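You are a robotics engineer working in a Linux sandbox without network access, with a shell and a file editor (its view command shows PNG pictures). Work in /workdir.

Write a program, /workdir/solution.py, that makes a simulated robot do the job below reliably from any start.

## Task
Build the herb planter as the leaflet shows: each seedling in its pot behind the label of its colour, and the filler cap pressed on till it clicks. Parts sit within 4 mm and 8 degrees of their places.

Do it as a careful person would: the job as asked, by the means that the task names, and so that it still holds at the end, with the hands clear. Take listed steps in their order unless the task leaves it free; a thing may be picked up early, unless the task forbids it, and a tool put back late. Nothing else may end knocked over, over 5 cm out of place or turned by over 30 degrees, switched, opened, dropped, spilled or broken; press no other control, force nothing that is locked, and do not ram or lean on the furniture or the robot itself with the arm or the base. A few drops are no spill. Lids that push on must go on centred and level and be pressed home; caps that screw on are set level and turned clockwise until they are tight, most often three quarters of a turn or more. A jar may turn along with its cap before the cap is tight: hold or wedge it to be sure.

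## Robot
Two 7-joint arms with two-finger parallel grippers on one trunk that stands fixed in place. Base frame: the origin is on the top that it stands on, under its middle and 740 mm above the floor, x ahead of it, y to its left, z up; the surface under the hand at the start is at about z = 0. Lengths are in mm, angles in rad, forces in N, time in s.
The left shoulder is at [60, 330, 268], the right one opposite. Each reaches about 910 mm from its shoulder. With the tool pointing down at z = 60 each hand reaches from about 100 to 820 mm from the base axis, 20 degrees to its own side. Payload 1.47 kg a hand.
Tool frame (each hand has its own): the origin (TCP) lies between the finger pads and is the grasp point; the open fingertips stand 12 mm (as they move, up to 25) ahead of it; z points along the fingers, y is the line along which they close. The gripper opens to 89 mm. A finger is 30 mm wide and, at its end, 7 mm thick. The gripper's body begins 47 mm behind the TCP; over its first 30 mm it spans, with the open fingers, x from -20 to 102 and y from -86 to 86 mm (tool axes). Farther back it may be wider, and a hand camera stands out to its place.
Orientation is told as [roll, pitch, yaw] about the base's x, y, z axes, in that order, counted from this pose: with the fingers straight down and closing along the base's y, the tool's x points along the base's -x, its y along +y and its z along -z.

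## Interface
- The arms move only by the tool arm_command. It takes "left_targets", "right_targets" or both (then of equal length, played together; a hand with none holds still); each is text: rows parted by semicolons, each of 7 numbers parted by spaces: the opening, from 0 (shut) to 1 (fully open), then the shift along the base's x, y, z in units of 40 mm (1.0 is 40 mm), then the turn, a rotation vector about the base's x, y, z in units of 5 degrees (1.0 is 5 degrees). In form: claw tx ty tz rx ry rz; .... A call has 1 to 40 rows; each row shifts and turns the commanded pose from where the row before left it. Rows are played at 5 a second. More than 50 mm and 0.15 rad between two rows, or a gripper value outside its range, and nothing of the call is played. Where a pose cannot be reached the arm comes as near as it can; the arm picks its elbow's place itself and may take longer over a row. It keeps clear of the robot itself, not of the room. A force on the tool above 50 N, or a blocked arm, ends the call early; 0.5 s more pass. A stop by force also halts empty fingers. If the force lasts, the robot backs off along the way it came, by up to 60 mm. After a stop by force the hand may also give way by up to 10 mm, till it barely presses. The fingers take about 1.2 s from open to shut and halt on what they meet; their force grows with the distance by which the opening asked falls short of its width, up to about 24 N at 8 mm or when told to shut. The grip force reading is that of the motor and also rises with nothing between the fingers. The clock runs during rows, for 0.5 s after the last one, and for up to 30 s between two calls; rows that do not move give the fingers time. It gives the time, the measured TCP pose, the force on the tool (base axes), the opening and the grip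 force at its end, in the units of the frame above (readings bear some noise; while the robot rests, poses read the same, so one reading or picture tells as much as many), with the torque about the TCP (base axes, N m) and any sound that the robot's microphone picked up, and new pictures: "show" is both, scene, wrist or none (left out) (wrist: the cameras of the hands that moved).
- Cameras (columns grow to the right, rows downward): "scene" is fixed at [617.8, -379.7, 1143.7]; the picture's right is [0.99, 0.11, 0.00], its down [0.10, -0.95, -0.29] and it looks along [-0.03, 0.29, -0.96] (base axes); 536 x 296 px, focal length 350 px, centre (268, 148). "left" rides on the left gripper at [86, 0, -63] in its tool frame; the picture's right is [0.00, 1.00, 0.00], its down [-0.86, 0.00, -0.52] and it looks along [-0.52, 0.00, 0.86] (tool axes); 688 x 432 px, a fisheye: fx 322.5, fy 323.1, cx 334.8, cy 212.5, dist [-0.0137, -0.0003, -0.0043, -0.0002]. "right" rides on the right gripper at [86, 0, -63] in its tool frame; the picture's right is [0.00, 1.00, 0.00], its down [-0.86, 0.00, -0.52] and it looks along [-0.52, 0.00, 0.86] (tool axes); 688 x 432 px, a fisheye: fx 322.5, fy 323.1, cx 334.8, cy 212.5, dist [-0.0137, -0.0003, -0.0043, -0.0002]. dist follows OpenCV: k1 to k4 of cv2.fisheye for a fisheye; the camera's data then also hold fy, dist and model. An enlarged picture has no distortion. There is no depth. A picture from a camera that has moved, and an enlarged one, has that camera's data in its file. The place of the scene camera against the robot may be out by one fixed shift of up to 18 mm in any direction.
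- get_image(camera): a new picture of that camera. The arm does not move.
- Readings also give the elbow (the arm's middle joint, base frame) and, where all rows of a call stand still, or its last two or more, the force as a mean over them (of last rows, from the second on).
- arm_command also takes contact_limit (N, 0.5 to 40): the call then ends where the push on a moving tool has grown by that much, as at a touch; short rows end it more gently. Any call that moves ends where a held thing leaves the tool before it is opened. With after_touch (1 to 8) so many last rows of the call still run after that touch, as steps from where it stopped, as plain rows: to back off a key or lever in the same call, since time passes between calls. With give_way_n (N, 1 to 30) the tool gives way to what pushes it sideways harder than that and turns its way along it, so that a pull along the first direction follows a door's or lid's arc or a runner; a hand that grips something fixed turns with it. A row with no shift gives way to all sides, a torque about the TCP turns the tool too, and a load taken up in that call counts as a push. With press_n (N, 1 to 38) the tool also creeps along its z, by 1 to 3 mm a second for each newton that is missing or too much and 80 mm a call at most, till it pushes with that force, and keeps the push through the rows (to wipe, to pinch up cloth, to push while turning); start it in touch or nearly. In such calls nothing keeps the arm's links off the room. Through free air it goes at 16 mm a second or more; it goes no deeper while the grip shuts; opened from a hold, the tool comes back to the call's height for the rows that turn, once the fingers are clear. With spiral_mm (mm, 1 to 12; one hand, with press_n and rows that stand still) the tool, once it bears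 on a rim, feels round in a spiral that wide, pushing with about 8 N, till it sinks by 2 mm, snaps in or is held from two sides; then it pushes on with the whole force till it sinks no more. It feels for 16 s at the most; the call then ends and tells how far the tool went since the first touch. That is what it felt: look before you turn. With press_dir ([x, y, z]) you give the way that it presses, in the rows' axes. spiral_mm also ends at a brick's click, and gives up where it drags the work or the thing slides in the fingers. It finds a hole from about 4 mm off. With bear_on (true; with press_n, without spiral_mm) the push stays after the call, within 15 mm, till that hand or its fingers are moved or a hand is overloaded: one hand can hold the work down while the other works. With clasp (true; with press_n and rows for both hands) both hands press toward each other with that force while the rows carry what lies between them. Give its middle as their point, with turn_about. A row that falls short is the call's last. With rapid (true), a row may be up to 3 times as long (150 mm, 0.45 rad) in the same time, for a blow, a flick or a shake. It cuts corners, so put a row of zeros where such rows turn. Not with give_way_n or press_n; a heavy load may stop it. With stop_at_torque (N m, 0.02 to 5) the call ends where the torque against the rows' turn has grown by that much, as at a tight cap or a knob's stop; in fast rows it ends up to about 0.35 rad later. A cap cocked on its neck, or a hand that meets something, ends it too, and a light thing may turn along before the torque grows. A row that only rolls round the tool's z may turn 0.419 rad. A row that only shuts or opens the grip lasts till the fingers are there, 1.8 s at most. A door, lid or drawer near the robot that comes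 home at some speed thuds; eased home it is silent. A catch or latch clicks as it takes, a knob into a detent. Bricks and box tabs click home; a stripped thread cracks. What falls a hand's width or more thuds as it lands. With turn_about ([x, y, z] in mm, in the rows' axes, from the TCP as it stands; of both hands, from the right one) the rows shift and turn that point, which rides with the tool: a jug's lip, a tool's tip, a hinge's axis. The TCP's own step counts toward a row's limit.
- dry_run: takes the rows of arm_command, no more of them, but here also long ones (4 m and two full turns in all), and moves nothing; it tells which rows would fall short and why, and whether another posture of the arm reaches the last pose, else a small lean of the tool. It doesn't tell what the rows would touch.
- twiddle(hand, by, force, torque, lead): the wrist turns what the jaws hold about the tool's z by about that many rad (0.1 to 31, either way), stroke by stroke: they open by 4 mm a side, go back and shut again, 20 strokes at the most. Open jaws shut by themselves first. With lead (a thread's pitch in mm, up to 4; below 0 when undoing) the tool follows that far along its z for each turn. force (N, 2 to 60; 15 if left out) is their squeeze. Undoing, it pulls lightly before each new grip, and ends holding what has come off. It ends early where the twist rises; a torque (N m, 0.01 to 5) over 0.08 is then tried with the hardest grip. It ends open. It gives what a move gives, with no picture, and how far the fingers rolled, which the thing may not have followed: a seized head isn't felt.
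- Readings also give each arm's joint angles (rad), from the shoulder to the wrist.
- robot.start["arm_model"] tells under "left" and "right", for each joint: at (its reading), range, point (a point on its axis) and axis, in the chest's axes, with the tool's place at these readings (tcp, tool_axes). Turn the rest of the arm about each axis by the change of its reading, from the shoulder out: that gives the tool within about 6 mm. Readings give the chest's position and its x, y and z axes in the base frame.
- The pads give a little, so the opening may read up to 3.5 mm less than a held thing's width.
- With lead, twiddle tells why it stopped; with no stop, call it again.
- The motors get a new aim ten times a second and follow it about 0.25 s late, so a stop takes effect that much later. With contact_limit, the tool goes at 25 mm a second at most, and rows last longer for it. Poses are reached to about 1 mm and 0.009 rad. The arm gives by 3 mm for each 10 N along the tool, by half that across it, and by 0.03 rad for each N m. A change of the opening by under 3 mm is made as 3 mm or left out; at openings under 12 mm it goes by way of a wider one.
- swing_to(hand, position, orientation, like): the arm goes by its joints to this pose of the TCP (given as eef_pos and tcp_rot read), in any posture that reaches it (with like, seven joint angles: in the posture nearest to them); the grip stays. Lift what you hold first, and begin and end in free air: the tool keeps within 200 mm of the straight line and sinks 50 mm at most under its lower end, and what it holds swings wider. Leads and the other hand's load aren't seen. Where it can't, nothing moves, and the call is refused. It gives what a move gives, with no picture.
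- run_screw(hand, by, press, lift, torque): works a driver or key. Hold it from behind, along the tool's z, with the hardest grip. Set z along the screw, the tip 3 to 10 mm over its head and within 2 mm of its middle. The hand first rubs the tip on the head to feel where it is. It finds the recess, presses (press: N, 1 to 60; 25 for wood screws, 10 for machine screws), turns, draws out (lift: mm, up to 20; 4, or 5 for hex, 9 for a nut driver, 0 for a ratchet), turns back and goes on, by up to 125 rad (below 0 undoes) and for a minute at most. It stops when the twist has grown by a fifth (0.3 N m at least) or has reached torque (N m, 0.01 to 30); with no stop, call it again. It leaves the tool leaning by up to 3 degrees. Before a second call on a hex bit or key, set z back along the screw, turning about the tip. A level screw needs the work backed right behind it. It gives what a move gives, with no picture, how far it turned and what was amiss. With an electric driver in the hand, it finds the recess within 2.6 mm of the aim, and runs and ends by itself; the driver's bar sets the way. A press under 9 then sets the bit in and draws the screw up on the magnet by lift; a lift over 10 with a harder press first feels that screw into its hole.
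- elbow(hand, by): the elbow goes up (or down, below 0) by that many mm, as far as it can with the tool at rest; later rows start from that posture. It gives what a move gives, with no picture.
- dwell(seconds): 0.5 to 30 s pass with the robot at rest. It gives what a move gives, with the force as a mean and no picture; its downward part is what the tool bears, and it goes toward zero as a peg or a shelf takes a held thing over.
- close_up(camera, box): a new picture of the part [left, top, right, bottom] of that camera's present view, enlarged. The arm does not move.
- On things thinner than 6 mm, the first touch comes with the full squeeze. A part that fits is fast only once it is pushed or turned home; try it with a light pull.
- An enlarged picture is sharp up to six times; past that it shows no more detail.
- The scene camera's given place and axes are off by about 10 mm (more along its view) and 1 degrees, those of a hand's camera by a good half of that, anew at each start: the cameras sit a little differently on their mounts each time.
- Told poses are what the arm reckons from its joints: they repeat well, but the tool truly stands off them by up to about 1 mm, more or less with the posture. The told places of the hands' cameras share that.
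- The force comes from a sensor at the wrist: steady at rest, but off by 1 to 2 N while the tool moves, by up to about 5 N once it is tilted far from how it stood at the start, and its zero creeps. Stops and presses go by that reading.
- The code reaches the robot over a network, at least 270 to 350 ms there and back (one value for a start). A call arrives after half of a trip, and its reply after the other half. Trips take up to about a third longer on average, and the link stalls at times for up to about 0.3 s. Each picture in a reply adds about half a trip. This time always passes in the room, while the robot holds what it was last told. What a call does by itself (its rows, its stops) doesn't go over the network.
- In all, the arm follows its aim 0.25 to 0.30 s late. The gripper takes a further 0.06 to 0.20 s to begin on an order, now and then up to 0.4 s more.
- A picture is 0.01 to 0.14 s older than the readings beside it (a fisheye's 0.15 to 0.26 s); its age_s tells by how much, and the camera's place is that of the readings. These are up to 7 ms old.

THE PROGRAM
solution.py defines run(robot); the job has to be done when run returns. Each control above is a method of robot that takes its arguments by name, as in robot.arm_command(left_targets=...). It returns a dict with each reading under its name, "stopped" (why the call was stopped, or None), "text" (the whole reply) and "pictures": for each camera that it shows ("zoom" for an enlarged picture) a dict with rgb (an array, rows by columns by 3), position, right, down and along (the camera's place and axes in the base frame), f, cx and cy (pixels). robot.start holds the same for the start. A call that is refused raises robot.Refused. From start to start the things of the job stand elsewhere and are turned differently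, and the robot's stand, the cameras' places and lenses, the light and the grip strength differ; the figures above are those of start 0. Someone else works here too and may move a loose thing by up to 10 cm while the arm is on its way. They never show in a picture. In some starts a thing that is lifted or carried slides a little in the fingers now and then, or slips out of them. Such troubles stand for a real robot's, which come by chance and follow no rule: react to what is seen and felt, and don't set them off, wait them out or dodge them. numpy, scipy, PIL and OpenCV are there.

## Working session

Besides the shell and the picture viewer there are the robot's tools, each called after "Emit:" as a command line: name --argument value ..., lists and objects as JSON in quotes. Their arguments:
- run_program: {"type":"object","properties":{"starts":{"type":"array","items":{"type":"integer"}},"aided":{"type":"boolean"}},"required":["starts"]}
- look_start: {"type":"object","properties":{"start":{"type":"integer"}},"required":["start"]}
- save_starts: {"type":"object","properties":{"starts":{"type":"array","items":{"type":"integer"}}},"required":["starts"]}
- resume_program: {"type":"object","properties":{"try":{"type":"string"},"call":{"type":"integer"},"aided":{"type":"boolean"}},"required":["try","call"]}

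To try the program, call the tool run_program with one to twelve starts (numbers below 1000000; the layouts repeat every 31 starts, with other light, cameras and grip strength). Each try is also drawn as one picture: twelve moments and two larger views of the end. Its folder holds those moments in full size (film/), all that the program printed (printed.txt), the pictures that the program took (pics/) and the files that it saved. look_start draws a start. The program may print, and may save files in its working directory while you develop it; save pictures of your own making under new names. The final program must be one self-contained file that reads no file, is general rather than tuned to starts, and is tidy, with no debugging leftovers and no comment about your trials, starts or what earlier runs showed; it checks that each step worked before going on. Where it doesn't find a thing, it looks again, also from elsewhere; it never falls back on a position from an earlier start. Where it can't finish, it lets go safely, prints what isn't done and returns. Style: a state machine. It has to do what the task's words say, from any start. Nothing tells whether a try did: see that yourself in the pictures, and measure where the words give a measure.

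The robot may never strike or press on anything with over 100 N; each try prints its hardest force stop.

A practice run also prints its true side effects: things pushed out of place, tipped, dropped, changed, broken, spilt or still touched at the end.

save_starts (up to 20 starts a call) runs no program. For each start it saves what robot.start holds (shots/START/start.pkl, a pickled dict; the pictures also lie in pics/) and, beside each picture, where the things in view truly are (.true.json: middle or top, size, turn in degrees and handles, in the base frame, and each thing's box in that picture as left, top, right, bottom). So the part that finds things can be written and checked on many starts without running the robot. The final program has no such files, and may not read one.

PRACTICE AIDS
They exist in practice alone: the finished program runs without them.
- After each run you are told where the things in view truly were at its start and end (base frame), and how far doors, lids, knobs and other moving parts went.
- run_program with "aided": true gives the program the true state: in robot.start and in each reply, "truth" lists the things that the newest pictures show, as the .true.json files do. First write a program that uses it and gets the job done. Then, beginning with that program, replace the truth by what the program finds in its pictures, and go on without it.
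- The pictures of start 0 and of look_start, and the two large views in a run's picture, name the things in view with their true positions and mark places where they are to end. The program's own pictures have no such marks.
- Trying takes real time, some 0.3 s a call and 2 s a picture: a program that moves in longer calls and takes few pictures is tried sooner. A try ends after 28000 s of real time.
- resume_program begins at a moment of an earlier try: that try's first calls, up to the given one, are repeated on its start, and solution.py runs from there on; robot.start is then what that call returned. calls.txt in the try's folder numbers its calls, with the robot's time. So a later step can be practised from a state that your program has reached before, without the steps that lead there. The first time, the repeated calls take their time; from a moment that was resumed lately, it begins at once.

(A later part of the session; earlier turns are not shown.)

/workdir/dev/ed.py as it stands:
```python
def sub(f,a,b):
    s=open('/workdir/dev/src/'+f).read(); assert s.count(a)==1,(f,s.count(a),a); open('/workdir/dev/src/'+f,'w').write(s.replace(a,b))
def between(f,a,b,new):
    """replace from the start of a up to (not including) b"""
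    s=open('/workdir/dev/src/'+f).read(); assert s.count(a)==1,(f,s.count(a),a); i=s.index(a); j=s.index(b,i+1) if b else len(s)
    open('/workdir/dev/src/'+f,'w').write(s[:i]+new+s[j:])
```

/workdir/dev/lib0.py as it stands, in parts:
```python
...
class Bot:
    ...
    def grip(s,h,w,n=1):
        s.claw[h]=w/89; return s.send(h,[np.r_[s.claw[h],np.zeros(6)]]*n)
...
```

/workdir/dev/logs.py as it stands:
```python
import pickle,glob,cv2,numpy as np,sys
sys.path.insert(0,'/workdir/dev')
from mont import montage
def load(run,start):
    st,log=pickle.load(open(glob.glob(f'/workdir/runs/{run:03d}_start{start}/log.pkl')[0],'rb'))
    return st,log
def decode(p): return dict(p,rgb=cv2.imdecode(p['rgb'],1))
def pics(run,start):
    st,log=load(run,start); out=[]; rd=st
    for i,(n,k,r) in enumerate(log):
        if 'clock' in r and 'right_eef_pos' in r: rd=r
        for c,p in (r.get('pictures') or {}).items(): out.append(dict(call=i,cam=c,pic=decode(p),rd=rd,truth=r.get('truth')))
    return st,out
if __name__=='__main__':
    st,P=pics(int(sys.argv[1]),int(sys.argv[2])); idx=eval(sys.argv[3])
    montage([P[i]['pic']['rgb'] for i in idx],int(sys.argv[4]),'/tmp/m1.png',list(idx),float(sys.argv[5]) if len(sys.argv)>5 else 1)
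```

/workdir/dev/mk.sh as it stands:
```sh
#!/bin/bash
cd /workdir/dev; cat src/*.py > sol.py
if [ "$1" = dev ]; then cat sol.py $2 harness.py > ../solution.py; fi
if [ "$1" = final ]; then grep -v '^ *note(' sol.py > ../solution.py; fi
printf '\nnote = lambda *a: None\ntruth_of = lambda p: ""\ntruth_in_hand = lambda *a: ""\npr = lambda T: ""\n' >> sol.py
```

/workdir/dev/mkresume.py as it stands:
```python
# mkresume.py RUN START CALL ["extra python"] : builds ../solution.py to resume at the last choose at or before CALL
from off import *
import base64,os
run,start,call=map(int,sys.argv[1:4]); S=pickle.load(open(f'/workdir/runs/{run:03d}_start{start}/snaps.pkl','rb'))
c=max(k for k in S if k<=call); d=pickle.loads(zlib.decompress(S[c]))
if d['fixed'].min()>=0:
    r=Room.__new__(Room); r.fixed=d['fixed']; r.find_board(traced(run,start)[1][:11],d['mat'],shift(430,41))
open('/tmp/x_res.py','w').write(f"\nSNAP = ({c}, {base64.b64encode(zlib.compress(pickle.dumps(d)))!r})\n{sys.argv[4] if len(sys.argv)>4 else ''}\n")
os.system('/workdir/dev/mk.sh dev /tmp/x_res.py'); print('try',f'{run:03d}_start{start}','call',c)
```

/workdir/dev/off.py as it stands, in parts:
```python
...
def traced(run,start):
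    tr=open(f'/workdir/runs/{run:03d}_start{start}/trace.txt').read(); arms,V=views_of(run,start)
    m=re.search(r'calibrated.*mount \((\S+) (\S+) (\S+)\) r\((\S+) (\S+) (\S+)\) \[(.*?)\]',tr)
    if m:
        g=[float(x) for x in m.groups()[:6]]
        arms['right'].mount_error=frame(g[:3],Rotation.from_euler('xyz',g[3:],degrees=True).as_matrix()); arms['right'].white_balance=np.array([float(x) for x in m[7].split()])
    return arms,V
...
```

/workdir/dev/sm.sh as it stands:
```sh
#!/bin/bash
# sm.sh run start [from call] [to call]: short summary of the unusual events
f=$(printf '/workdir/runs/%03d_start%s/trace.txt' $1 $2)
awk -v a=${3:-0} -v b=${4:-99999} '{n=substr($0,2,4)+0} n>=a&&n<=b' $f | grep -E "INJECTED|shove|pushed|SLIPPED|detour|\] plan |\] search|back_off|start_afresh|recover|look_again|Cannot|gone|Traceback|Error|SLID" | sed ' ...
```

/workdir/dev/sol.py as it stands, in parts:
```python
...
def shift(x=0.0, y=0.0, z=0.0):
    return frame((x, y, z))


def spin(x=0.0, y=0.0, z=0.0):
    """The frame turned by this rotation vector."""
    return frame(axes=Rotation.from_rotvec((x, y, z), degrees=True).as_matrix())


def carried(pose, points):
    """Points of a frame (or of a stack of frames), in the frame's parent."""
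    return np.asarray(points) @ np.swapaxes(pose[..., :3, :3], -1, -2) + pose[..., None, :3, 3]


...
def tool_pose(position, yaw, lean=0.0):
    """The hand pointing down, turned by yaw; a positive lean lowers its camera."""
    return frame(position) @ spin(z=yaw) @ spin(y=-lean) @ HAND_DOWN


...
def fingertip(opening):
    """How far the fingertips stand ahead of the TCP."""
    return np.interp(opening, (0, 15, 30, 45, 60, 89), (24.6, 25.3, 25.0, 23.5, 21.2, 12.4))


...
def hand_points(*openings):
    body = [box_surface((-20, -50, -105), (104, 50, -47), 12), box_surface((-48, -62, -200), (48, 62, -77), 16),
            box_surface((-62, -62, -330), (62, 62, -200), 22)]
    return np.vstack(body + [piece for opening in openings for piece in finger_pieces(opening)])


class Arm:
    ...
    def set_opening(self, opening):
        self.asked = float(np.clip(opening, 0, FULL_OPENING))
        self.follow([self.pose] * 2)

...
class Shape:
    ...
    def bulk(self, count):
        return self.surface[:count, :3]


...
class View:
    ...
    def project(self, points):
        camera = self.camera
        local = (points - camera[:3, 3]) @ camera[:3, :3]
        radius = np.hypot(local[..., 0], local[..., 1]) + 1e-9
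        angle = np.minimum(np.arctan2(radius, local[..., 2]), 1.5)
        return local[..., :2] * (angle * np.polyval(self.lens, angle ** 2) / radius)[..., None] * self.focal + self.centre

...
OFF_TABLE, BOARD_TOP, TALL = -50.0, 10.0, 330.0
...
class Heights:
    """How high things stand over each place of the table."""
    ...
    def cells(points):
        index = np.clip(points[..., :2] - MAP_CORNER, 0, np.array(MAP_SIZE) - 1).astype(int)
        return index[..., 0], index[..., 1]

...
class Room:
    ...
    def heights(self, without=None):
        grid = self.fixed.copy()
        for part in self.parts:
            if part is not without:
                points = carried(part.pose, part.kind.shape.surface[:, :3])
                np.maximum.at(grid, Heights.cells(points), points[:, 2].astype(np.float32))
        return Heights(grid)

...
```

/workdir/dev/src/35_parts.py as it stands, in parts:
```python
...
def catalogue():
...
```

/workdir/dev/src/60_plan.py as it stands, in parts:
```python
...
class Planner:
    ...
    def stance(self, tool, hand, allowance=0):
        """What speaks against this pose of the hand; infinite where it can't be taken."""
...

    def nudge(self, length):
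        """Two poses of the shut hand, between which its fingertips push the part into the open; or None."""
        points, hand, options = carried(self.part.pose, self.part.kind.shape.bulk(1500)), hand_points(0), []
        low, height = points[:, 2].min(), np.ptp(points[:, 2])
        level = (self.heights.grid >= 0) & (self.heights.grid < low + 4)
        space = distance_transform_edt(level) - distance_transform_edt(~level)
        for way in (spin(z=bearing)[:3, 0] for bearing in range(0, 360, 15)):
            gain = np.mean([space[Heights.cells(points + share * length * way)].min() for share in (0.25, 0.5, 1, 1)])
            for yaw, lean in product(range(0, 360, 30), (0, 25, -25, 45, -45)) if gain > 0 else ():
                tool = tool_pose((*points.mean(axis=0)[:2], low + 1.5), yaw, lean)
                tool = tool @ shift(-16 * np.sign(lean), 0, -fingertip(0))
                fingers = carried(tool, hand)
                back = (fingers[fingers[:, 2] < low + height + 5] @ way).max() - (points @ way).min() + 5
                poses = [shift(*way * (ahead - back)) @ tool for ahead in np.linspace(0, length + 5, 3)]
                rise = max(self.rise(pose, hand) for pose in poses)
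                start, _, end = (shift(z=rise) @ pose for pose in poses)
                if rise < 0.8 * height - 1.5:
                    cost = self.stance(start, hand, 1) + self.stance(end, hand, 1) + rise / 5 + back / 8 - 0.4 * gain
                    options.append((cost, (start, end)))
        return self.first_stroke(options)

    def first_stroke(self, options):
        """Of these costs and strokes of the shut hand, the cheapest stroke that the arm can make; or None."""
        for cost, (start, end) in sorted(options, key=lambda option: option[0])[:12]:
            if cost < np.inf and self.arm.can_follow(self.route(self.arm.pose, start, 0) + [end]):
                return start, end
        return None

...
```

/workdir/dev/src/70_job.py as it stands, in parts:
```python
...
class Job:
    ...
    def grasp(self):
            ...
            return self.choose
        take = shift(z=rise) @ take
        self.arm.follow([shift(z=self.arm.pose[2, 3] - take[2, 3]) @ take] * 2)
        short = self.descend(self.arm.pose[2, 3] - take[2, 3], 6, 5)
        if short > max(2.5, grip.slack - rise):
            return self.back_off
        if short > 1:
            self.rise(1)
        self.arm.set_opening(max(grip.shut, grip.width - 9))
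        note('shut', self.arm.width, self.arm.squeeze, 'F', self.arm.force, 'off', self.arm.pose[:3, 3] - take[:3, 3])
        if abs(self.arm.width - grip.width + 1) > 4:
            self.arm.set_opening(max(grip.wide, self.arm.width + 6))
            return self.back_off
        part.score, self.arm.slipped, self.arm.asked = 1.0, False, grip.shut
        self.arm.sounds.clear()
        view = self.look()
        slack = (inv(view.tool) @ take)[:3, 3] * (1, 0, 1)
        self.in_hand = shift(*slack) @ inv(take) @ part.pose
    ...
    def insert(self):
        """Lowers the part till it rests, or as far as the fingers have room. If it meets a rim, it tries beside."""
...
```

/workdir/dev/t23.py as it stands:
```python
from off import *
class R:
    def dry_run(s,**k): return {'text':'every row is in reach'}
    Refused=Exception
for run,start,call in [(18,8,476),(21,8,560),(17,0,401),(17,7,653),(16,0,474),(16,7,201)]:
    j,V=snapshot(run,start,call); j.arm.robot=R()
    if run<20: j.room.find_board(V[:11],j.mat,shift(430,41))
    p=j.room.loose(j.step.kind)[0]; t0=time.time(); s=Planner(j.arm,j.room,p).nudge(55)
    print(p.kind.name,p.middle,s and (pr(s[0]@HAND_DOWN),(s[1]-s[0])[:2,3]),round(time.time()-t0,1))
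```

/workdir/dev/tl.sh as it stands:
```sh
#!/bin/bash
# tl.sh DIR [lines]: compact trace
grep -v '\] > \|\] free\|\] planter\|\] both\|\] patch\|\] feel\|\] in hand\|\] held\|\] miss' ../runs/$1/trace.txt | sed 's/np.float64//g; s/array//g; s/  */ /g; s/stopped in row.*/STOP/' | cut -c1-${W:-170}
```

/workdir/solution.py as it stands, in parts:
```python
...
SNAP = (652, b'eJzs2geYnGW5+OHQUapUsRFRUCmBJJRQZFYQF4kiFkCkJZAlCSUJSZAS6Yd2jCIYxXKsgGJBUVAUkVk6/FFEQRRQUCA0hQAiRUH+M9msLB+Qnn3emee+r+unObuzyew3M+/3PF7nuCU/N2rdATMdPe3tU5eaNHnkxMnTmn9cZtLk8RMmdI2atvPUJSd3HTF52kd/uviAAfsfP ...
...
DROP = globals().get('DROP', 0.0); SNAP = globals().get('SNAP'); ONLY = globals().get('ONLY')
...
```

```bash
cd /workdir/dev; cat > /tmp/e8.py <<'EOF'
import sys; sys.path.insert(0,'/workdir/dev')
from ed import *
between('60_plan.py','    def nudge','    def first_stroke','''    def nudge(self, length):
        """Two poses of the shut hand, between which its fingertips push the part into the open; or None."""
        points, hand, options = carried(self.part.pose, self.part.kind.shape.bulk(1500)), hand_points(0), []
        low, high = max(points[:, 2].min(), 0), points[:, 2].max()
        level = (self.heights.grid >= 0) & (self.heights.grid < low + 4)
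        space = distance_transform_edt(level) - distance_transform_edt(~level)
        for bearing, height in product(range(0, 360, 15), (low + 1.5, low + BOARD_TOP + 1.5)):
            way, reached = spin(z=bearing)[:3, 0], points[points[:, 2] > height + 1]
            gain = np.mean([space[Heights.cells(points + share * length * way)].min() for share in (0.25, 0.5, 1, 1)])
            for yaw, lean in product(range(0, 360, 30), (0, 25, -25, 45, -45)) if gain > 0 and len(reached) > 50 else ():
                tool = tool_pose((*reached.mean(axis=0)[:2], height), yaw, lean)
                tool = tool @ shift(-16 * np.sign(lean), 0, -fingertip(0))
                fingers = carried(tool, hand)
                back = (fingers[fingers[:, 2] < high + 5] @ way).max() - (reached @ way).min() + 5
                poses = [shift(*way * (ahead - back)) @ tool for ahead in np.linspace(0, length + 5, 3)]
                cost = sum(self.stance(pose, hand, 1) for pose in poses) + back / 5 - 0.6 * gain
                options.append((cost + 4 * (1 - len(reached) / len(points)), poses[::2]))
        return self.first_stroke(options)

''')
sub('70_job.py','''        self.arm.set_opening(max(grip.shut, grip.width - 9))
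''','''        self.arm.set_opening(max(grip.shut, grip.width - 9) if grip.width > 24 else grip.shut)
''')
EOF
python3 /tmp/e8.py; ./mk.sh; python3 t23.py;  python3 mkresume.py 17 7 653 "MORE=1; FIRST='push_clear'"
```

```text
cloche [ 260.96 -259.41   32.06] ('(284.8 -178.2 36.9) r(0.0 0.0 -60.0)', array([-15.53, -57.96])) 0.7
cloche [ 258.25 -285.61   29.19] ('(273.8 -365.7 30.4) r(0.0 -45.0 90.0)', array([-15.53,  57.96])) 0.7
purple seedling [ 403.34 -184.44   16.47] ('(361.5 -158.7 36.8) r(0.0 0.0 -120.0)', array([ 51.96, -30.  ])) 1.0
purple label [ 562.17 -178.05    7.52] None 0.5
green label [ 394.52 -195.85    3.14] ('(429.4 -191.1 30.4) r(0.0 45.0 120.0)', array([-60.,   0.])) 0.2
green seedling [ 496.   -195.05   14.84] ('(440.4 -194.8 36.1) r(0.0 0.0 180.0)', array([60.,  0.])) 0.4
try 017_start7 call 652
```

Emit:
resume_program --try "017_start7" --call 652 --aided true

```text
start 7: the program ran to its end; ended at 1720 s after 166 calls; force stops 0; side effects: none; picture: runs/023_start7/film.png
truly, at the start (base frame, mm): glazed trough middle [398.0, -188.0, 33.0], turned -74.0 degrees; planter deck middle [430.0, 41.0, 32.0], turned 0.0 degrees; clay herb pot middle [225.0, 71.0, 30.0], turned 0.0 degrees; sweet basil seedling middle [620.0, -24.0, 44.0], turned 0.0 degrees; sweet basil label middle [692.0, -119.0, 31.0], turned 0.0 degrees; herb cloche middle [95.0, 155.0, 44.0], turned -78.0 degrees; clay herb pot middle [225.0, -24.0, 30.0], turned 0.0 degrees; red perilla seedling middle [620.0, -119.0, 44.0], turned 0.0 degrees; red perilla label middle [692.0, 71.0, 31.0], turned 0.0 degrees; herb cloche middle [115.0, -24.0, 50.0], turned 0.0 degrees; clay herb pot middle [225.0, -119.0, 30.0], turned 0.0 degrees; golden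 marjoram seedling middle [620.0, 71.0, 44.0], turned 0.0 degrees; golden marjoram label middle [692.0, -24.0, 31.0], turned 0.0 degrees; herb cloche middle [115.0, -119.0, 50.0], turned 0.0 degrees; water gauge middle [765.0, 26.0, 48.0], turned 0.0 degrees; filler cap middle [717.0, -71.0, 20.0], turned 7.0 degrees
truly, at the end (base frame, mm): glazed trough middle [435.0, -309.0, 25.0], turned 0.0 degrees; planter deck middle [435.0, -308.0, 52.0], turned 0.0 degrees; clay herb pot middle [411.0, -293.0, 42.0], turned 11.0 degrees; sweet basil seedling middle [342.0, -294.0, 60.0], turned -4.0 degrees; sweet basil label middle [340.0, -346.0, 69.0], turned 0.0 degrees; herb cloche middle [342.0, -293.0, 88.0], turned -64.0 degrees; clay herb pot middle [341.0, -293.0, 42.0], turned 10.0 degrees; red perilla seedling middle [411.0, -294.0, 60.0], turned 1.0 degrees; red perilla label middle [410.0, -345.0, 69.0], turned 0.0 degrees; herb cloche middle [479.0, -294.0, 88.0], turned -132.0 degrees; clay herb pot middle [479.0, -295.0, 42.0], turned -1.0 degrees; golden marjoram seedling middle [479.0, -295.0, 60.0], turned 0.0 degrees; golden marjoram label middle [692.0, -22.0, 31.0], turned 0.0 degrees; herb cloche middle [411.0, -293.0, 88.0], turned 108.0 degrees; water gauge middle [765.0, 28.0, 48.0], turned 0.0 degrees; filler cap middle [717.0, -69.0, 20.0], turned 7.0 degrees
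Not done: yellow label, gauge, cap, the cap's click
calls 166 clock 1719.6 cpu 33
```

```bash
cd /workdir/dev; ./tl.sh 023_start7 | grep -v "search .* . . \[\]" | head -40
```

```text
[652 0s p0] nudge [ 562.17 -178.05 7.52] None
[665 1378s p3] search purple label 1 3 [(([ 562., -178., 8.]), 101, (0.59))]
[666 1378s p3] detour purple label [ 562. -178. 8.] cost 4.1 w 41.3 take (565.1 -181.1 29.5) r(-10.7 0.6 -136.7) leave (225.8 70.8 33.4) r(-0.0 -0.0 -150.0) 0
[669 1387s p4] look (548.3 -163.4 12.9) r(104.0 -1.2 43.4) E0.60 C0.94 truth [563.0, -179.0, 9.0] yaw -137.0 tilt 106
[671 1390s p5] look (549.1 -163.2 13.9) r(106.3 -0.2 42.6) E0.57 C0.86 truth [563.0, -179.0, 9.0] yaw -137.0 tilt 106
[677 1402s p7] closer (548.7 -163.9 14.9) r(108.5 -0.7 42.4) E0.75 C0.78 truth [563.0, -179.0, 9.0] yaw -137.0 tilt 106
[677 1402s p7] shove 73.29057325838536 [-0. -1. 0.] [] None
[678 1402s p7] nudge [ 562.24 -178.58 8.23] ('(535.8 -150.9 36.1) r(0.0 0.0 -150.0)', ([ 42.43, -42.43]))
[682 1420s p7] nudged [-24.12 24.78 0.5 ] [ 0.1 0.5 -0.3] STOP
[692 1438s p10] search purple label 1 3 [(([ 566., -186., 3.]), 90, (0.64))]
[699 1454s p12] closer (551.1 -171.0 2.5) r(90.0 -0.0 43.4) E0.68 C0.70 truth [566.0, -186.0, 3.0] yaw -136.0 tilt 90
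[699 1454s p12] shove 65.67277183275928 [-0. -1. 0.] [] None
[700 1454s p12] nudge [ 565.58 -186.22 2.55] ('(606.3 -182.1 30.6) r(0.0 25.0 180.0)', ([-57.96, -15.53]))
[704 1473s p12] nudged [-0.35 0.31 0.94] [ 0.4 -0.4 -1.4] None
[714 1491s p15] search purple label 1 3 [(([ 523., -207., 3.]), 91, (0.6))]
[721 1507s p17] closer (511.7 -189.8 2.3) r(90.0 -0.0 34.4) E0.67 C0.67 truth [524.0, -207.0, 3.0] yaw -146.0 tilt 90
[721 1507s p17] shove 44.67343696247633 [-0. -1. 0.] [] None
[722 1507s p17] nudge [ 523.62 -207.1 2.32] ('(490.7 -212.2 26.1) r(0.0 0.0 -90.0)', ([60., 0.]))
[726 1528s p17] nudged [0.59 1.53 0.5 ] [-0.3 0.2 -0.5] None
[736 1548s p20] search purple label 1 3 [(([ 571., -200., 3.]), 90, (0.63))]
[743 1564s p22] closer (557.5 -184.1 2.6) r(90.0 -0.0 39.9) E0.69 C0.66 truth [571.0, -200.0, 3.0] yaw -140.0 tilt 90
[743 1564s p22] shove 51.69654026201019 [-0. -1. 0.] [] None
[744 1564s p22] nudge [ 570.98 -200.22 2.61] ('(541.3 -185.5 30.6) r(0.0 -25.0 150.0)', ([ 51.96, -30. ]))
[748 1584s p22] nudged [0.29 1.03 0.54] [ 0.1 0.9 -0.1] None
[758 1603s p25] search purple label 1 3 [(([ 607., -231., 2.]), 90, (0.57))]
[759 1603s p25] detour purple label [ 607. -231. 2.] cost 1.7 w 41.3 take (607.5 -230.9 23.8) r(0.1 -0.1 -173.3) leave (225.8 70.8 33.4) r(-0.0 -0.0 -150.0) 0
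[762 1614s p26] look (605.6 -209.8 2.7) r(90.0 -0.0 6.8) E0.68 C0.95 truth [608.0, -231.0, 3.0] yaw -173.0 tilt 90
[764 1616s p27] look (605.9 -210.1 2.6) r(90.0 0.0 6.6) E0.63 C0.87 truth [608.0, -231.0, 3.0] yaw -173.0 tilt 90
[766 1621s p27] descend 16.4 left -0.4 F [-0.2 0.5 -0.5] None
[767 1623s p27] shut 41.9 25.3 F [-0.3 0.5 -0.2] off [ 0.55 -1.07 -0.18]
[777 1639s p31] descend 4.3 left -0.5 F [-0.6 -0.1 0.5] None
[777 1639s p31] insert (0, 0) early 1.0 short 0.5
[780 1643s p32] check purple label (-0.7 0.8 0.4) r(0.7 -0.3 0.2) off 1.1 E0.65 C0.92 truth [225.0, 70.0, 13.0] yaw -150.0 tilt 90
[781 1643s p32] plan purple label [225. 70. 12.] cost 7.9 w 38 take (232.4 57.3 37.8) r(0.2 30.7 -60.2) leave (408.9 -370.7 83.2) r(0.4 -60.1 89.3) 4
[784 1651s p33] look (213.8 88.3 12.7) r(90.0 -0.0 30.5) E0.61 C0.88 truth [225.0, 70.0, 13.0] yaw -150.0 tilt 90
[786 1654s p34] look (213.5 89.3 13.0) r(90.0 0.0 30.2) E0.67 C0.86 truth [225.0, 70.0, 13.0] yaw -150.0 tilt 90
[788 1658s p34] descend 17.0 left -0.8 F [ 0.6 1.3 -1. ] None
[789 1661s p34] shut 38.1 27.4 F [ 0.6 1.3 -0.9] off [ 0.02 -0.51 -0.56]
[800 1685s p38] descend 21.3 left 16.0 F [ 2.5 1.7 -1.7] STOP
[800 1685s p38] insert (0, 0) early 0.0 short 13.5
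```

```bash
cd /workdir/dev; ./mk.sh dev; tail -c 300 ../solution.py; grep -c "^DROP = 0\.[1-9]\|^SNAP = (" ../solution.py
```

```text
rried(P, [job.part.kind.shape.size * (0, 0, 0.5)])[0]
    t = min(T, key=lambda t: norm(mid - t['centre'])); return 'TRUE-est %s tilt %s/%.0f' % (((t['centre'] - mid) @ view.tool[:3, :3]).round(1), t['tilt'], tilt_of(P))
Arm.force = property(lambda s: np.array(s.reading[s.side + '_contact_force']))
0
```

Emit:
run_program --starts '[15,16,17,18,19]' --aided false

```text
start 15: the program ran to its end; ended at 774 s after 407 calls; force stops 0; side effects: none; picture: runs/024_start15/film.png
truly, at the start (base frame, mm): glazed trough middle [430.0, -96.0, 35.0], turned 0.0 degrees; planter deck middle [430.0, 41.0, 32.0], turned 0.0 degrees; clay herb pot middle [225.0, 71.0, 30.0], turned 0.0 degrees; sweet basil seedling middle [630.0, -25.0, 44.0], turned -111.0 degrees; sweet basil label middle [692.0, -119.0, 31.0], turned 0.0 degrees; herb cloche middle [134.0, 88.0, 50.0], turned -27.0 degrees; clay herb pot middle [225.0, -24.0, 30.0], turned 0.0 degrees; red perilla seedling middle [620.0, -119.0, 44.0], turned 0.0 degrees; red perilla label middle [692.0, 71.0, 31.0], turned 0.0 degrees; herb cloche middle [115.0, -24.0, 50.0], turned 0.0 degrees; clay herb pot middle [225.0, -119.0, 30.0], turned 0.0 degrees; golden marjoram seedling middle [618.0, 86.0, 44.0], turned 100.0 degrees; golden marjoram label middle [692.0, -24.0, 31.0], turned 0.0 degrees; herb cloche middle [93.0, -206.0, 40.0], turned -134.0 degrees; water gauge middle [765.0, 26.0, 48.0], turned 0.0 degrees; filler cap middle [765.0, -74.0, 20.0], turned 0.0 degrees
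truly, at the end (base frame, mm): glazed trough middle [429.0, -282.0, 25.0], turned 0.0 degrees; planter deck middle [429.0, -282.0, 52.0], turned 0.0 degrees; clay herb pot middle [335.0, -268.0, 42.0], turned 0.0 degrees; sweet basil seedling middle [335.0, -268.0, 60.0], turned -110.0 degrees; sweet basil label middle [335.0, -320.0, 69.0], turned 0.0 degrees; herb cloche middle [336.0, -269.0, 88.0], turned -26.0 degrees; clay herb pot middle [404.0, -268.0, 42.0], turned 0.0 degrees; red perilla seedling middle [404.0, -268.0, 60.0], turned -2.0 degrees; red perilla label middle [405.0, -320.0, 69.0], turned 0.0 degrees; herb cloche middle [404.0, -268.0, 88.0], turned 1.0 degrees; clay herb pot middle [475.0, -267.0, 42.0], turned 0.0 degrees; golden marjoram seedling middle [474.0, -268.0, 60.0], turned 101.0 degrees; golden marjoram label middle [474.0, -319.0, 69.0], turned 0.0 degrees; herb cloche middle [475.0, -268.0, 88.0], turned -133.0 degrees; water gauge middle [533.0, -255.0, 58.0], turned 0.0 degrees; filler cap middle [533.0, -303.0, 62.0], turned -45.0 degrees
The herb planter is built.
calls 407 clock 773.5 cpu 80

start 16: the program ran to its end; ended at 805 s after 423 calls; force stops 0; side effects: none; picture: runs/024_start16/film.png
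truly, at the start (base frame, mm): glazed trough middle [417.0, -218.0, 32.0], turned 124.0 degrees; planter deck middle [430.0, 41.0, 32.0], turned 0.0 degrees; clay herb pot middle [225.0, 71.0, 30.0], turned 0.0 degrees; sweet basil seedling middle [620.0, -24.0, 44.0], turned 0.0 degrees; sweet basil label middle [692.0, -119.0, 31.0], turned 0.0 degrees; herb cloche middle [74.0, 142.0, 45.0], turned 94.0 degrees; clay herb pot middle [225.0, -24.0, 30.0], turned 0.0 degrees; red perilla seedling middle [620.0, -119.0, 44.0], turned 0.0 degrees; red perilla label middle [692.0, 71.0, 31.0], turned 0.0 degrees; herb cloche middle [115.0, -24.0, 50.0], turned 0.0 degrees; clay herb pot middle [225.0, -119.0, 30.0], turned 0.0 degrees; golden marjoram seedling middle [618.0, 79.0, 44.0], turned 29.0 degrees; golden marjoram label middle [692.0, -24.0, 31.0], turned 0.0 degrees; herb cloche middle [153.0, -217.0, 40.0], turned -70.0 degrees; water gauge middle [765.0, 26.0, 48.0], turned 0.0 degrees; filler cap middle [765.0, -74.0, 20.0], turned 0.0 degrees
truly, at the end (base frame, mm): glazed trough middle [423.0, -291.0, 25.0], turned -180.0 degrees; planter deck middle [424.0, -291.0, 52.0], turned 0.0 degrees; clay herb pot middle [399.0, -278.0, 42.0], turned 0.0 degrees; sweet basil seedling middle [330.0, -278.0, 60.0], turned 1.0 degrees; sweet basil label middle [328.0, -329.0, 69.0], turned 0.0 degrees; herb cloche middle [469.0, -276.0, 88.0], turned 65.0 degrees; clay herb pot middle [469.0, -276.0, 42.0], turned 2.0 degrees; red perilla seedling middle [400.0, -278.0, 60.0], turned 4.0 degrees; red perilla label middle [399.0, -329.0, 69.0], turned 0.0 degrees; herb cloche middle [330.0, -278.0, 88.0], turned 1.0 degrees; clay herb pot middle [329.0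, -277.0, 42.0], turned 1.0 degrees; golden marjoram seedling middle [469.0, -278.0, 60.0], turned 28.0 degrees; golden marjoram label middle [469.0, -327.0, 69.0], turned 0.0 degrees; herb cloche middle [400.0, -278.0, 88.0], turned -73.0 degrees; water gauge middle [528.0, -264.0, 58.0], turned 0.0 degrees; filler cap middle [528.0, -312.0, 62.0], turned -29.0 degrees
The herb planter is built.
calls 423 clock 804.9 cpu 99

start 17: the program ran to its end; ended at 772 s after 415 calls; force stops 0; side effects: none; picture: runs/024_start17/film.png
truly, at the start (base frame, mm): glazed trough middle [434.0, -92.0, 35.0], turned 0.0 degrees; planter deck middle [434.0, 45.0, 32.0], turned 0.0 degrees; clay herb pot middle [229.0, 75.0, 30.0], turned 0.0 degrees; sweet basil seedling middle [624.0, -20.0, 44.0], turned 0.0 degrees; sweet basil label middle [696.0, -116.0, 31.0], turned 0.0 degrees; herb cloche middle [119.0, 75.0, 50.0], turned 0.0 degrees; clay herb pot middle [229.0, -20.0, 30.0], turned 0.0 degrees; red perilla seedling middle [624.0, -115.0, 44.0], turned 0.0 degrees; red perilla label middle [696.0, 74.0, 31.0], turned 0.0 degrees; herb cloche middle [119.0, -20.0, 50.0], turned 0.0 degrees; clay herb pot middle [229.0, -115.0, 30.0], turned 0.0 degrees; golden marjoram seedling middle [606.0, 79.0, 44.0], turned 11.0 degrees; golden marjoram label middle [696.0, -21.0, 31.0], turned 0.0 degrees; herb cloche middle [119.0, -115.0, 50.0], turned 0.0 degrees; water gauge middle [769.0, 29.0, 48.0], turned 0.0 degrees; filler cap middle [769.0, -71.0, 20.0], turned 0.0 degrees
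truly, at the end (base frame, mm): glazed trough middle [427.0, -278.0, 25.0], turned 0.0 degrees; planter deck middle [427.0, -278.0, 52.0], turned 0.0 degrees; clay herb pot middle [333.0, -264.0, 42.0], turned -1.0 degrees; sweet basil seedling middle [334.0, -264.0, 60.0], turned -2.0 degrees; sweet basil label middle [332.0, -315.0, 69.0], turned 0.0 degrees; herb cloche middle [334.0, -264.0, 88.0], turned -1.0 degrees; clay herb pot middle [403.0, -265.0, 42.0], turned -2.0 degrees; red perilla seedling middle [403.0, -265.0, 60.0], turned -6.0 degrees; red perilla label middle [403.0, -316.0, 69.0], turned 0.0 degrees; herb cloche middle [403.0, -264.0, 88.0], turned -4.0 degrees; clay herb pot middle [473.0, -264.0, 42.0], turned -1.0 degrees; golden marjoram seedling middle [473.0, -264.0, 60.0], turned 27.0 degrees; golden marjoram label middle [472.0, -316.0, 69.0], turned 0.0 degrees; herb cloche middle [474.0, -265.0, 88.0], turned -1.0 degrees; water gauge middle [531.0, -252.0, 58.0], turned 0.0 degrees; filler cap middle [531.0, -301.0, 62.0], turned -30.0 degrees
The herb planter is built.
calls 415 clock 772.2 cpu 91

start 18: the program ran to its end; ended at 800 s after 427 calls; force stops 0; side effects: none; picture: runs/024_start18/film.png
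truly, at the start (base frame, mm): glazed trough middle [430.0, -96.0, 35.0], turned 0.0 degrees; planter deck middle [430.0, 41.0, 32.0], turned 0.0 degrees; clay herb pot middle [225.0, 71.0, 30.0], turned 0.0 degrees; sweet basil seedling middle [620.0, -24.0, 44.0], turned 0.0 degrees; sweet basil label middle [692.0, -119.0, 31.0], turned 0.0 degrees; herb cloche middle [80.0, 148.0, 45.0], turned 114.0 degrees; clay herb pot middle [225.0, -24.0, 30.0], turned 0.0 degrees; red perilla seedling middle [620.0, -119.0, 44.0], turned 0.0 degrees; red perilla label middle [692.0, 71.0, 31.0], turned 0.0 degrees; herb cloche middle [113.0, 49.0, 50.0], turned 57.0 degrees; clay herb pot middle [225.0, -119.0, 30.0], turned 0.0 degrees; golden marjoram seedling middle [620.0, 71.0, 44.0], turned 0.0 degrees; golden marjoram label middle [692.0, -24.0, 31.0], turned 0.0 degrees; herb cloche middle [115.0, -205.0, 40.0], turned -162.0 degrees; water gauge middle [765.0, 26.0, 48.0], turned 0.0 degrees; filler cap middle [765.0, -74.0, 20.0], turned 0.0 degrees
truly, at the end (base frame, mm): glazed trough middle [433.0, -280.0, 25.0], turned 0.0 degrees; planter deck middle [434.0, -281.0, 52.0], turned 0.0 degrees; clay herb pot middle [339.0, -266.0, 42.0], turned 0.0 degrees; sweet basil seedling middle [340.0, -266.0, 60.0], turned 4.0 degrees; sweet basil label middle [339.0, -319.0, 69.0], turned 0.0 degrees; herb cloche middle [409.0, -265.0, 88.0], turned 112.0 degrees; clay herb pot middle [410.0, -266.0, 42.0], turned -2.0 degrees; red perilla seedling middle [410.0, -266.0, 60.0], turned -3.0 degrees; red perilla label middle [409.0, -319.0, 69.0], turned 0.0 degrees; herb cloche middle [340.0, -266.0, 88.0], turned 57.0 degrees; clay herb pot middle [479.0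, -267.0, 42.0], turned 0.0 degrees; golden marjoram seedling middle [480.0, -267.0, 60.0], turned -3.0 degrees; golden marjoram label middle [479.0, -318.0, 69.0], turned 0.0 degrees; herb cloche middle [480.0, -267.0, 88.0], turned -162.0 degrees; water gauge middle [538.0, -254.0, 58.0], turned 0.0 degrees; filler cap middle [538.0, -302.0, 62.0], turned -45.0 degrees
The herb planter is built.
calls 427 clock 799.6 cpu 92

start 19: the program ran to its end; ended at 729 s after 395 calls; force stops 0; side effects: none; picture: runs/024_start19/film.png
truly, at the start (base frame, mm): glazed trough middle [367.0, -214.0, 32.0], turned 96.0 degrees; planter deck middle [430.0, 41.0, 32.0], turned 0.0 degrees; clay herb pot middle [225.0, 71.0, 30.0], turned 0.0 degrees; sweet basil seedling middle [620.0, -24.0, 44.0], turned 0.0 degrees; sweet basil label middle [692.0, -119.0, 31.0], turned 0.0 degrees; herb cloche middle [122.0, 98.0, 50.0], turned 41.0 degrees; clay herb pot middle [225.0, -24.0, 30.0], turned 0.0 degrees; red perilla seedling middle [620.0, -119.0, 44.0], turned 0.0 degrees; red perilla label middle [692.0, 71.0, 31.0], turned 0.0 degrees; herb cloche middle [115.0, -24.0, 50.0], turned 0.0 degrees; clay herb pot middle [225.0, -119.0, 30.0], turned 0.0 degrees; golden marjoram seedling middle [637.0, 86.0, 44.0], turned -134.0 degrees; golden marjoram label middle [692.0, -24.0, 31.0], turned 0.0 degrees; herb cloche middle [142.0, -218.0, 40.0], turned 108.0 degrees; water gauge middle [765.0, 26.0, 48.0], turned 0.0 degrees; filler cap middle [765.0, -74.0, 20.0], turned 0.0 degrees
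truly, at the end (base frame, mm): glazed trough middle [428.0, -277.0, 25.0], turned 0.0 degrees; planter deck middle [428.0, -277.0, 52.0], turned 0.0 degrees; clay herb pot middle [334.0, -263.0, 42.0], turned 0.0 degrees; sweet basil seedling middle [335.0, -264.0, 60.0], turned 0.0 degrees; sweet basil label middle [334.0, -315.0, 69.0], turned 0.0 degrees; herb cloche middle [404.0, -265.0, 88.0], turned 42.0 degrees; clay herb pot middle [404.0, -264.0, 42.0], turned 0.0 degrees; red perilla seedling middle [404.0, -264.0, 60.0], turned -2.0 degrees; red perilla label middle [404.0, -313.0, 69.0], turned 0.0 degrees; herb cloche middle [335.0, -264.0, 88.0], turned 0.0 degrees; clay herb pot middle [474.0, -262.0, 42.0], turned 1.0 degrees; golden marjoram seedling middle [474.0, -262.0, 60.0], turned -134.0 degrees; golden marjoram label middle [474.0, -314.0, 69.0], turned 0.0 degrees; herb cloche middle [474.0, -263.0, 88.0], turned 107.0 degrees; water gauge middle [532.0, -250.0, 58.0], turned 1.0 degrees; filler cap middle [533.0, -298.0, 62.0], turned -45.0 degrees
The herb planter is built.
calls 395 clock 728.6 cpu 82
```

```bash
cd /workdir/dev; for s in 15 16 17 18 19; do echo "== $s"; W=130 ./sm.sh 24 $s | grep -v "^\[ *[0-9]* *[0-9]*s p1[01]\] search" | sed 's/np.float64//g' | head -14; done; python3 - <<'EOF'
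from off import *
K=catalogue()
arms,V=traced(24,15); ims=[]
for v in V[-2:]:
    for P in ((335,-320,80),(405,-320,80),(474,-319,80)):
        x,y=v.project(np.array([P],float))[0].astype(int); ims.append(cv2.resize(np.pad(v.rgb,((40,40),(40,40),(0,0)))[y:y+80,x:x+80],None,fx=3,fy=3,interpolation=cv2.INTER_CUBIC))
cv2.imwrite('/tmp/m1.png',np.hstack(ims)[...,::-1])
EOF
```

```text
== 15
[ 42 77s p11] plan trough [429. -96. 34.] cost 0.0 w 11 take (429.5 -146.7 42.6) r(-0.1 -0.2 -180.0) leave (431.0 -331.5 33.1) r(0
[ 53 120s p15] in hand still E0.31 C0.80 best E0.68 C0.82 (-0.1 -0.7 -2.5) r(0.3 -0.0 0.0) SLID
[ 64 140s p18] plan deck [430. 41. 31.] cost 0.2 w 28 take (439.7 54.5 41.3) r(-0.1 0.2 -90.0) leave (439.7 -267.9 61.4) r(-0.2 -0
[ 85 175s p25] plan pot [225. 71. 29.] cost 0.4 w 49 take (224.6 70.5 60.5) r(0.1 0.3 -135.0) leave (333.6 -268.4 72.5) r(-0.1 0.0
[105 212s p32] plan pot [215. -23. 22.] cost 0.3 w 49 take (216.2 -23.4 53.4) r(-0.2 -1.6 165.0) leave (404.2 -267.6 72.6) r(-0.0 
[107 217s p33] search pot 1 1 [(([224., -25., 29.]), 0, (0.82))]
[108 217s p33] plan pot [224. -25. 29.] cost 0.0 w 49 take (224.3 -24.6 60.4) r(0.1 0.1 -135.0) leave (404.2 -267.6 72.6) r(-0.1 0
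[129 254s p40] plan pot [ 225. -119. 30.] cost 0.5 w 49 take (226.4 -117.7 63.3) r(0.1 -9.8 -135.0) leave (475.7 -265.5 74.4) r(0.
[150 290s p47] plan green seedling [629. -25. 43.] cost 0.7 w 32 take (629.3 -25.3 68.0) r(0.0 -0.2 -135.0) leave (334.5 -267.9 83
[170 327s p54] plan purple seedling [ 619. -119. 43.] cost 0.6 w 32 take (619.5 -118.9 68.0) r(0.1 -0.1 165.0) leave (403.5 -267.3
[190 363s p61] plan yellow seedling [618. 85. 43.] cost 1.1 w 32 take (615.1 85.2 70.3) r(-0.1 9.8 180.0) leave (471.5 -267.4 85.4
[210 400s p68] plan cloche [134. 87. 49.] cost 0.1 w 14 take (133.6 87.7 100.7) r(0.0 -0.4 -105.0) leave (334.6 -267.7 138.8) r(-0
[230 438s p75] plan cloche [115. -24. 50.] cost 0.1 w 14 take (114.8 -24.1 100.9) r(-0.0 -0.2 -105.0) leave (403.6 -268.1 138.0) r
[252 477s p82] plan cloche [ 95. -205. 43.] cost 2.3 w 14 take (97.3 -198.0 97.5) r(-0.6 -30.2 -104.7) leave (476.2 -260.1 141.0) 
== 16
[ 42 77s p11] plan trough [ 417. -219. 32.] cost 0.8 w 11 take (375.1 -247.9 39.5) r(-1.9 -2.3 124.4) leave (423.2 -340.2 33.1) r(
[ 52 129s p15] in hand still E0.27 C0.94 best E0.79 C0.96 (0.1 -0.2 -1.5) r(0.1 -0.1 0.1) SLID
[ 63 147s p18] plan deck [429. 40. 32.] cost 0.1 w 28 take (438.7 54.3 42.0) r(0.0 -0.1 -89.8) leave (431.4 -277.2 62.7) r(0.0 -0.
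[ 76 171s p23] in hand still E0.31 C0.77 best E0.76 C0.80 (-0.0 -0.3 -1.0) r(2.0 -0.1 -0.0) SLID
[ 84 183s p25] plan pot [ 216. -126. 23.] cost 0.6 w 49 take (217.2 -123.0 56.4) r(-0.0 -10.7 -105.0) leave (328.4 -276.7 76.1) r(
[ 86 189s p26] search pot 1 1 [(([ 225., -121., 31.]), 0, (0.79))]
[ 87 189s p26] plan pot [ 225. -121. 31.] cost 0.6 w 49 take (225.1 -118.6 64.0) r(-0.1 -9.8 -105.0) leave (328.4 -276.7 76.1) r(-
[107 222s p33] plan pot [224. 69. 30.] cost 0.2 w 49 take (223.9 69.2 60.9) r(0.4 0.3 -135.0) leave (397.7 -277.4 74.1) r(-0.2 0.1
[127 258s p40] plan pot [224. -25. 30.] cost 0.1 w 49 take (223.6 -25.4 61.0) r(0.5 0.2 -135.0) leave (467.5 -276.9 73.3) r(-0.0 -
[148 296s p47] plan green seedling [619. -24. 44.] cost 0.9 w 32 take (619.1 -23.5 69.2) r(0.0 0.3 -180.0) leave (328.0 -279.1 85.
[168 333s p54] plan purple seedling [ 619. -119. 45.] cost 0.5 w 32 take (619.5 -118.9 69.9) r(-0.1 -0.2 150.0) leave (397.3 -278.
[181 356s p59] feel 29.3 0.6 SLIPPED
[181 356s p59] > recover
[191 375s p62] search purple seedling 1 3 [(([ 412., -266., 97.]), 0, (0.67))]
== 17
[ 42 76s p11] plan trough [433. -94. 35.] cost 0.0 w 11 take (433.2 -144.6 43.5) r(0.0 -0.1 179.9) leave (431.0 -328.5 33.1) r(0.0
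[ 52 124s p15] in hand still E0.19 C0.83 best E0.86 C0.92 (0.2 1.0 -3.1) r(-0.0 -0.0 -0.1) SLID
[ 63 142s p18] plan deck [434. 43. 32.] cost 0.2 w 28 take (443.6 56.9 42.3) r(-0.2 0.1 -90.1) leave (440.5 -265.1 63.5) r(-0.3 -1
[ 84 176s p25] plan pot [229. 73. 31.] cost 0.4 w 49 take (228.7 73.2 61.9) r(0.1 0.2 -135.0) leave (332.1 -265.0 74.2) r(-0.1 -0.
[104 211s p32] plan pot [220. -20. 23.] cost 0.3 w 49 take (220.1 -20.5 54.4) r(-1.0 -0.2 -135.0) leave (402.0 -265.5 73.1) r(-0.2
[106 216s p33] search pot 1 1 [(([229., -22., 30.]), 0, (0.79))]
[107 216s p33] plan pot [229. -22. 30.] cost 0.1 w 49 take (228.7 -22.1 60.9) r(0.1 0.2 -135.0) leave (402.0 -265.5 73.1) r(-0.2 -
[128 250s p40] plan pot [ 229. -116. 31.] cost 0.5 w 49 take (230.3 -114.8 64.6) r(0.1 -9.6 -135.0) leave (473.6 -263.8 74.8) r(-0
[149 286s p47] plan green seedling [623. -22. 44.] cost 0.6 w 32 take (623.3 -22.2 69.0) r(0.1 0.2 -150.0) leave (332.9 -265.2 85.
[169 321s p54] plan purple seedling [ 623. -117. 45.] cost 0.5 w 32 take (623.2 -117.2 69.6) r(0.1 -0.1 -165.0) leave (402.3 -266.
[189 355s p61] plan yellow seedling [606. 77. 44.] cost 1.7 w 32 take (605.6 74.0 71.2) r(-0.1 -10.0 90.0) leave (473.2 -268.6 87.
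[203 381s p67] in hand still E0.35 C0.49 best E0.51 C0.40 (-0.0 -1.3 0.4) r(-3.1 -0.0 0.0) SLID
[211 394s p69] plan cloche [118. 73. 50.] cost 0.1 w 14 take (118.6 73.6 101.4) r(-0.0 -0.9 -135.0) leave (332.2 -265.1 139.4) r(-
[231 431s p76] plan cloche [118. -23. 50.] cost 0.2 w 14 take (118.0 -21.8 101.4) r(-0.3 -1.0 -105.0) leave (402.4 -266.3 139.0) r
== 18
[ 42 76s p11] plan trough [430. -95. 34.] cost 0.0 w 11 take (429.8 -145.8 43.0) r(-0.1 -0.1 179.9) leave (435.5 -328.5 33.1) r(0.
[ 53 126s p15] in hand still E0.33 C0.82 best E0.71 C0.86 (-0.2 -0.8 -2.7) r(0.2 0.0 0.0) SLID
[ 64 144s p18] plan deck [430. 42. 32.] cost 0.2 w 28 take (440.0 56.0 42.4) r(-0.0 0.4 -90.0) leave (446.6 -265.6 62.8) r(-0.2 -1
[ 85 178s p25] plan pot [225. 72. 30.] cost 0.2 w 49 take (224.8 72.0 61.0) r(0.2 0.3 -135.0) leave (338.6 -265.8 73.1) r(-0.1 0.0
[105 214s p32] plan pot [215. -21. 22.] cost 0.3 w 49 take (215.8 -21.9 53.6) r(-0.1 -1.4 150.0) leave (408.5 -265.9 73.2) r(-0.0 
[107 220s p33] search pot 1 1 [(([225., -23., 30.]), 0, (0.79))]
[108 220s p33] plan pot [225. -23. 30.] cost 0.1 w 49 take (225.1 -23.2 61.0) r(0.2 0.1 -135.0) leave (408.5 -265.9 73.2) r(-0.1 0
[112 229s p35] search pot 1 1 [(([178., -55., 30.]), 0, (0.8))]
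[113 229s p35] plan pot [178. -55. 30.] cost 0.1 w 49 take (178.3 -55.1 61.3) r(0.1 0.4 -135.0) leave (408.5 -265.9 73.2) r(-0.1 0
[134 264s p42] plan pot [ 225. -118. 30.] cost 0.5 w 49 take (226.5 -116.2 63.5) r(0.2 -9.6 -135.0) leave (480.2 -264.5 75.1) r(-0
[155 300s p49] plan green seedling [620. -23. 44.] cost 0.5 w 32 take (619.9 -23.2 69.1) r(-0.0 0.3 -120.0) leave (338.5 -265.6 84
[165 319s p53] feel 28.4 0.1 SLIPPED
[165 319s p53] > recover
[175 342s p56] search green seedling 1 3 [(([621., -25., 44.]), 0, (0.79))]
== 19
[ 42 75s p11] plan trough [ 367. -214. 32.] cost 0.7 w 11 take (417.2 -209.5 40.7) r(0.3 3.1 -83.8) leave (431.0 -327.0 33.1) r(0.
[ 52 120s p15] in hand still E0.20 C0.87 best E0.84 C0.96 (0.1 0.9 -2.8) r(-0.1 0.1 -0.0) SLID
[ 63 139s p18] plan deck [430. 41. 32.] cost 0.2 w 28 take (439.9 54.5 41.7) r(-0.0 0.2 -90.1) leave (441.6 -263.4 62.3) r(-0.2 -1
[ 84 173s p25] plan pot [225. 71. 29.] cost 0.4 w 49 take (224.8 70.8 60.8) r(0.1 0.4 -135.0) leave (333.1 -263.7 72.8) r(-0.1 -0.
[104 208s p32] plan pot [225. -24. 30.] cost 0.1 w 49 take (224.9 -24.3 60.9) r(0.3 0.2 -135.0) leave (403.1 -263.9 72.5) r(-0.1 -
[125 243s p39] plan pot [ 225. -119. 30.] cost 0.5 w 49 take (226.7 -117.6 63.6) r(0.1 -9.7 -135.0) leave (474.6 -262.1 74.5) r(-0
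[146 278s p46] plan green seedling [620. -25. 44.] cost 0.6 w 32 take (619.9 -24.6 68.7) r(-0.2 0.0 -135.0) leave (333.8 -264.2 84
[166 314s p53] plan purple seedling [ 620. -120. 43.] cost 0.5 w 32 take (619.8 -119.5 68.2) r(-0.0 -0.1 165.0) leave (403.5 -264.
[186 348s p60] plan yellow seedling [637. 85. 44.] cost 1.7 w 32 take (632.1 85.4 72.3) r(0.1 19.8 -180.0) leave (468.9 -263.8 87.
[206 384s p67] plan cloche [114. -24. 49.] cost 0.1 w 14 take (114.5 -24.0 100.4) r(0.0 -0.1 -105.0) leave (333.7 -264.5 139.1) r(
[226 419s p74] plan cloche [122. 98. 49.] cost 0.1 w 14 take (121.8 98.1 100.4) r(-0.0 -0.3 -135.0) leave (403.7 -265.1 138.2) r(-
[248 459s p81] plan cloche [ 142. -218. 41.] cost 1.8 w 14 take (148.1 -211.9 95.6) r(-0.1 -31.2 -134.9) leave (479.2 -258.5 141.1
[270 496s p88] plan green label [ 692. -120. 30.] cost 1.1 w 38 take (691.7 -121.8 62.4) r(-0.3 9.7 -90.5) leave (332.9 -317.4 100
[292 534s p95] plan purple label [692. 70. 31.] cost 3.4 w 38 take (692.0 60.3 64.0) r(0.0 44.4 -89.1) leave (402.9 -324.4 101.4) 
```

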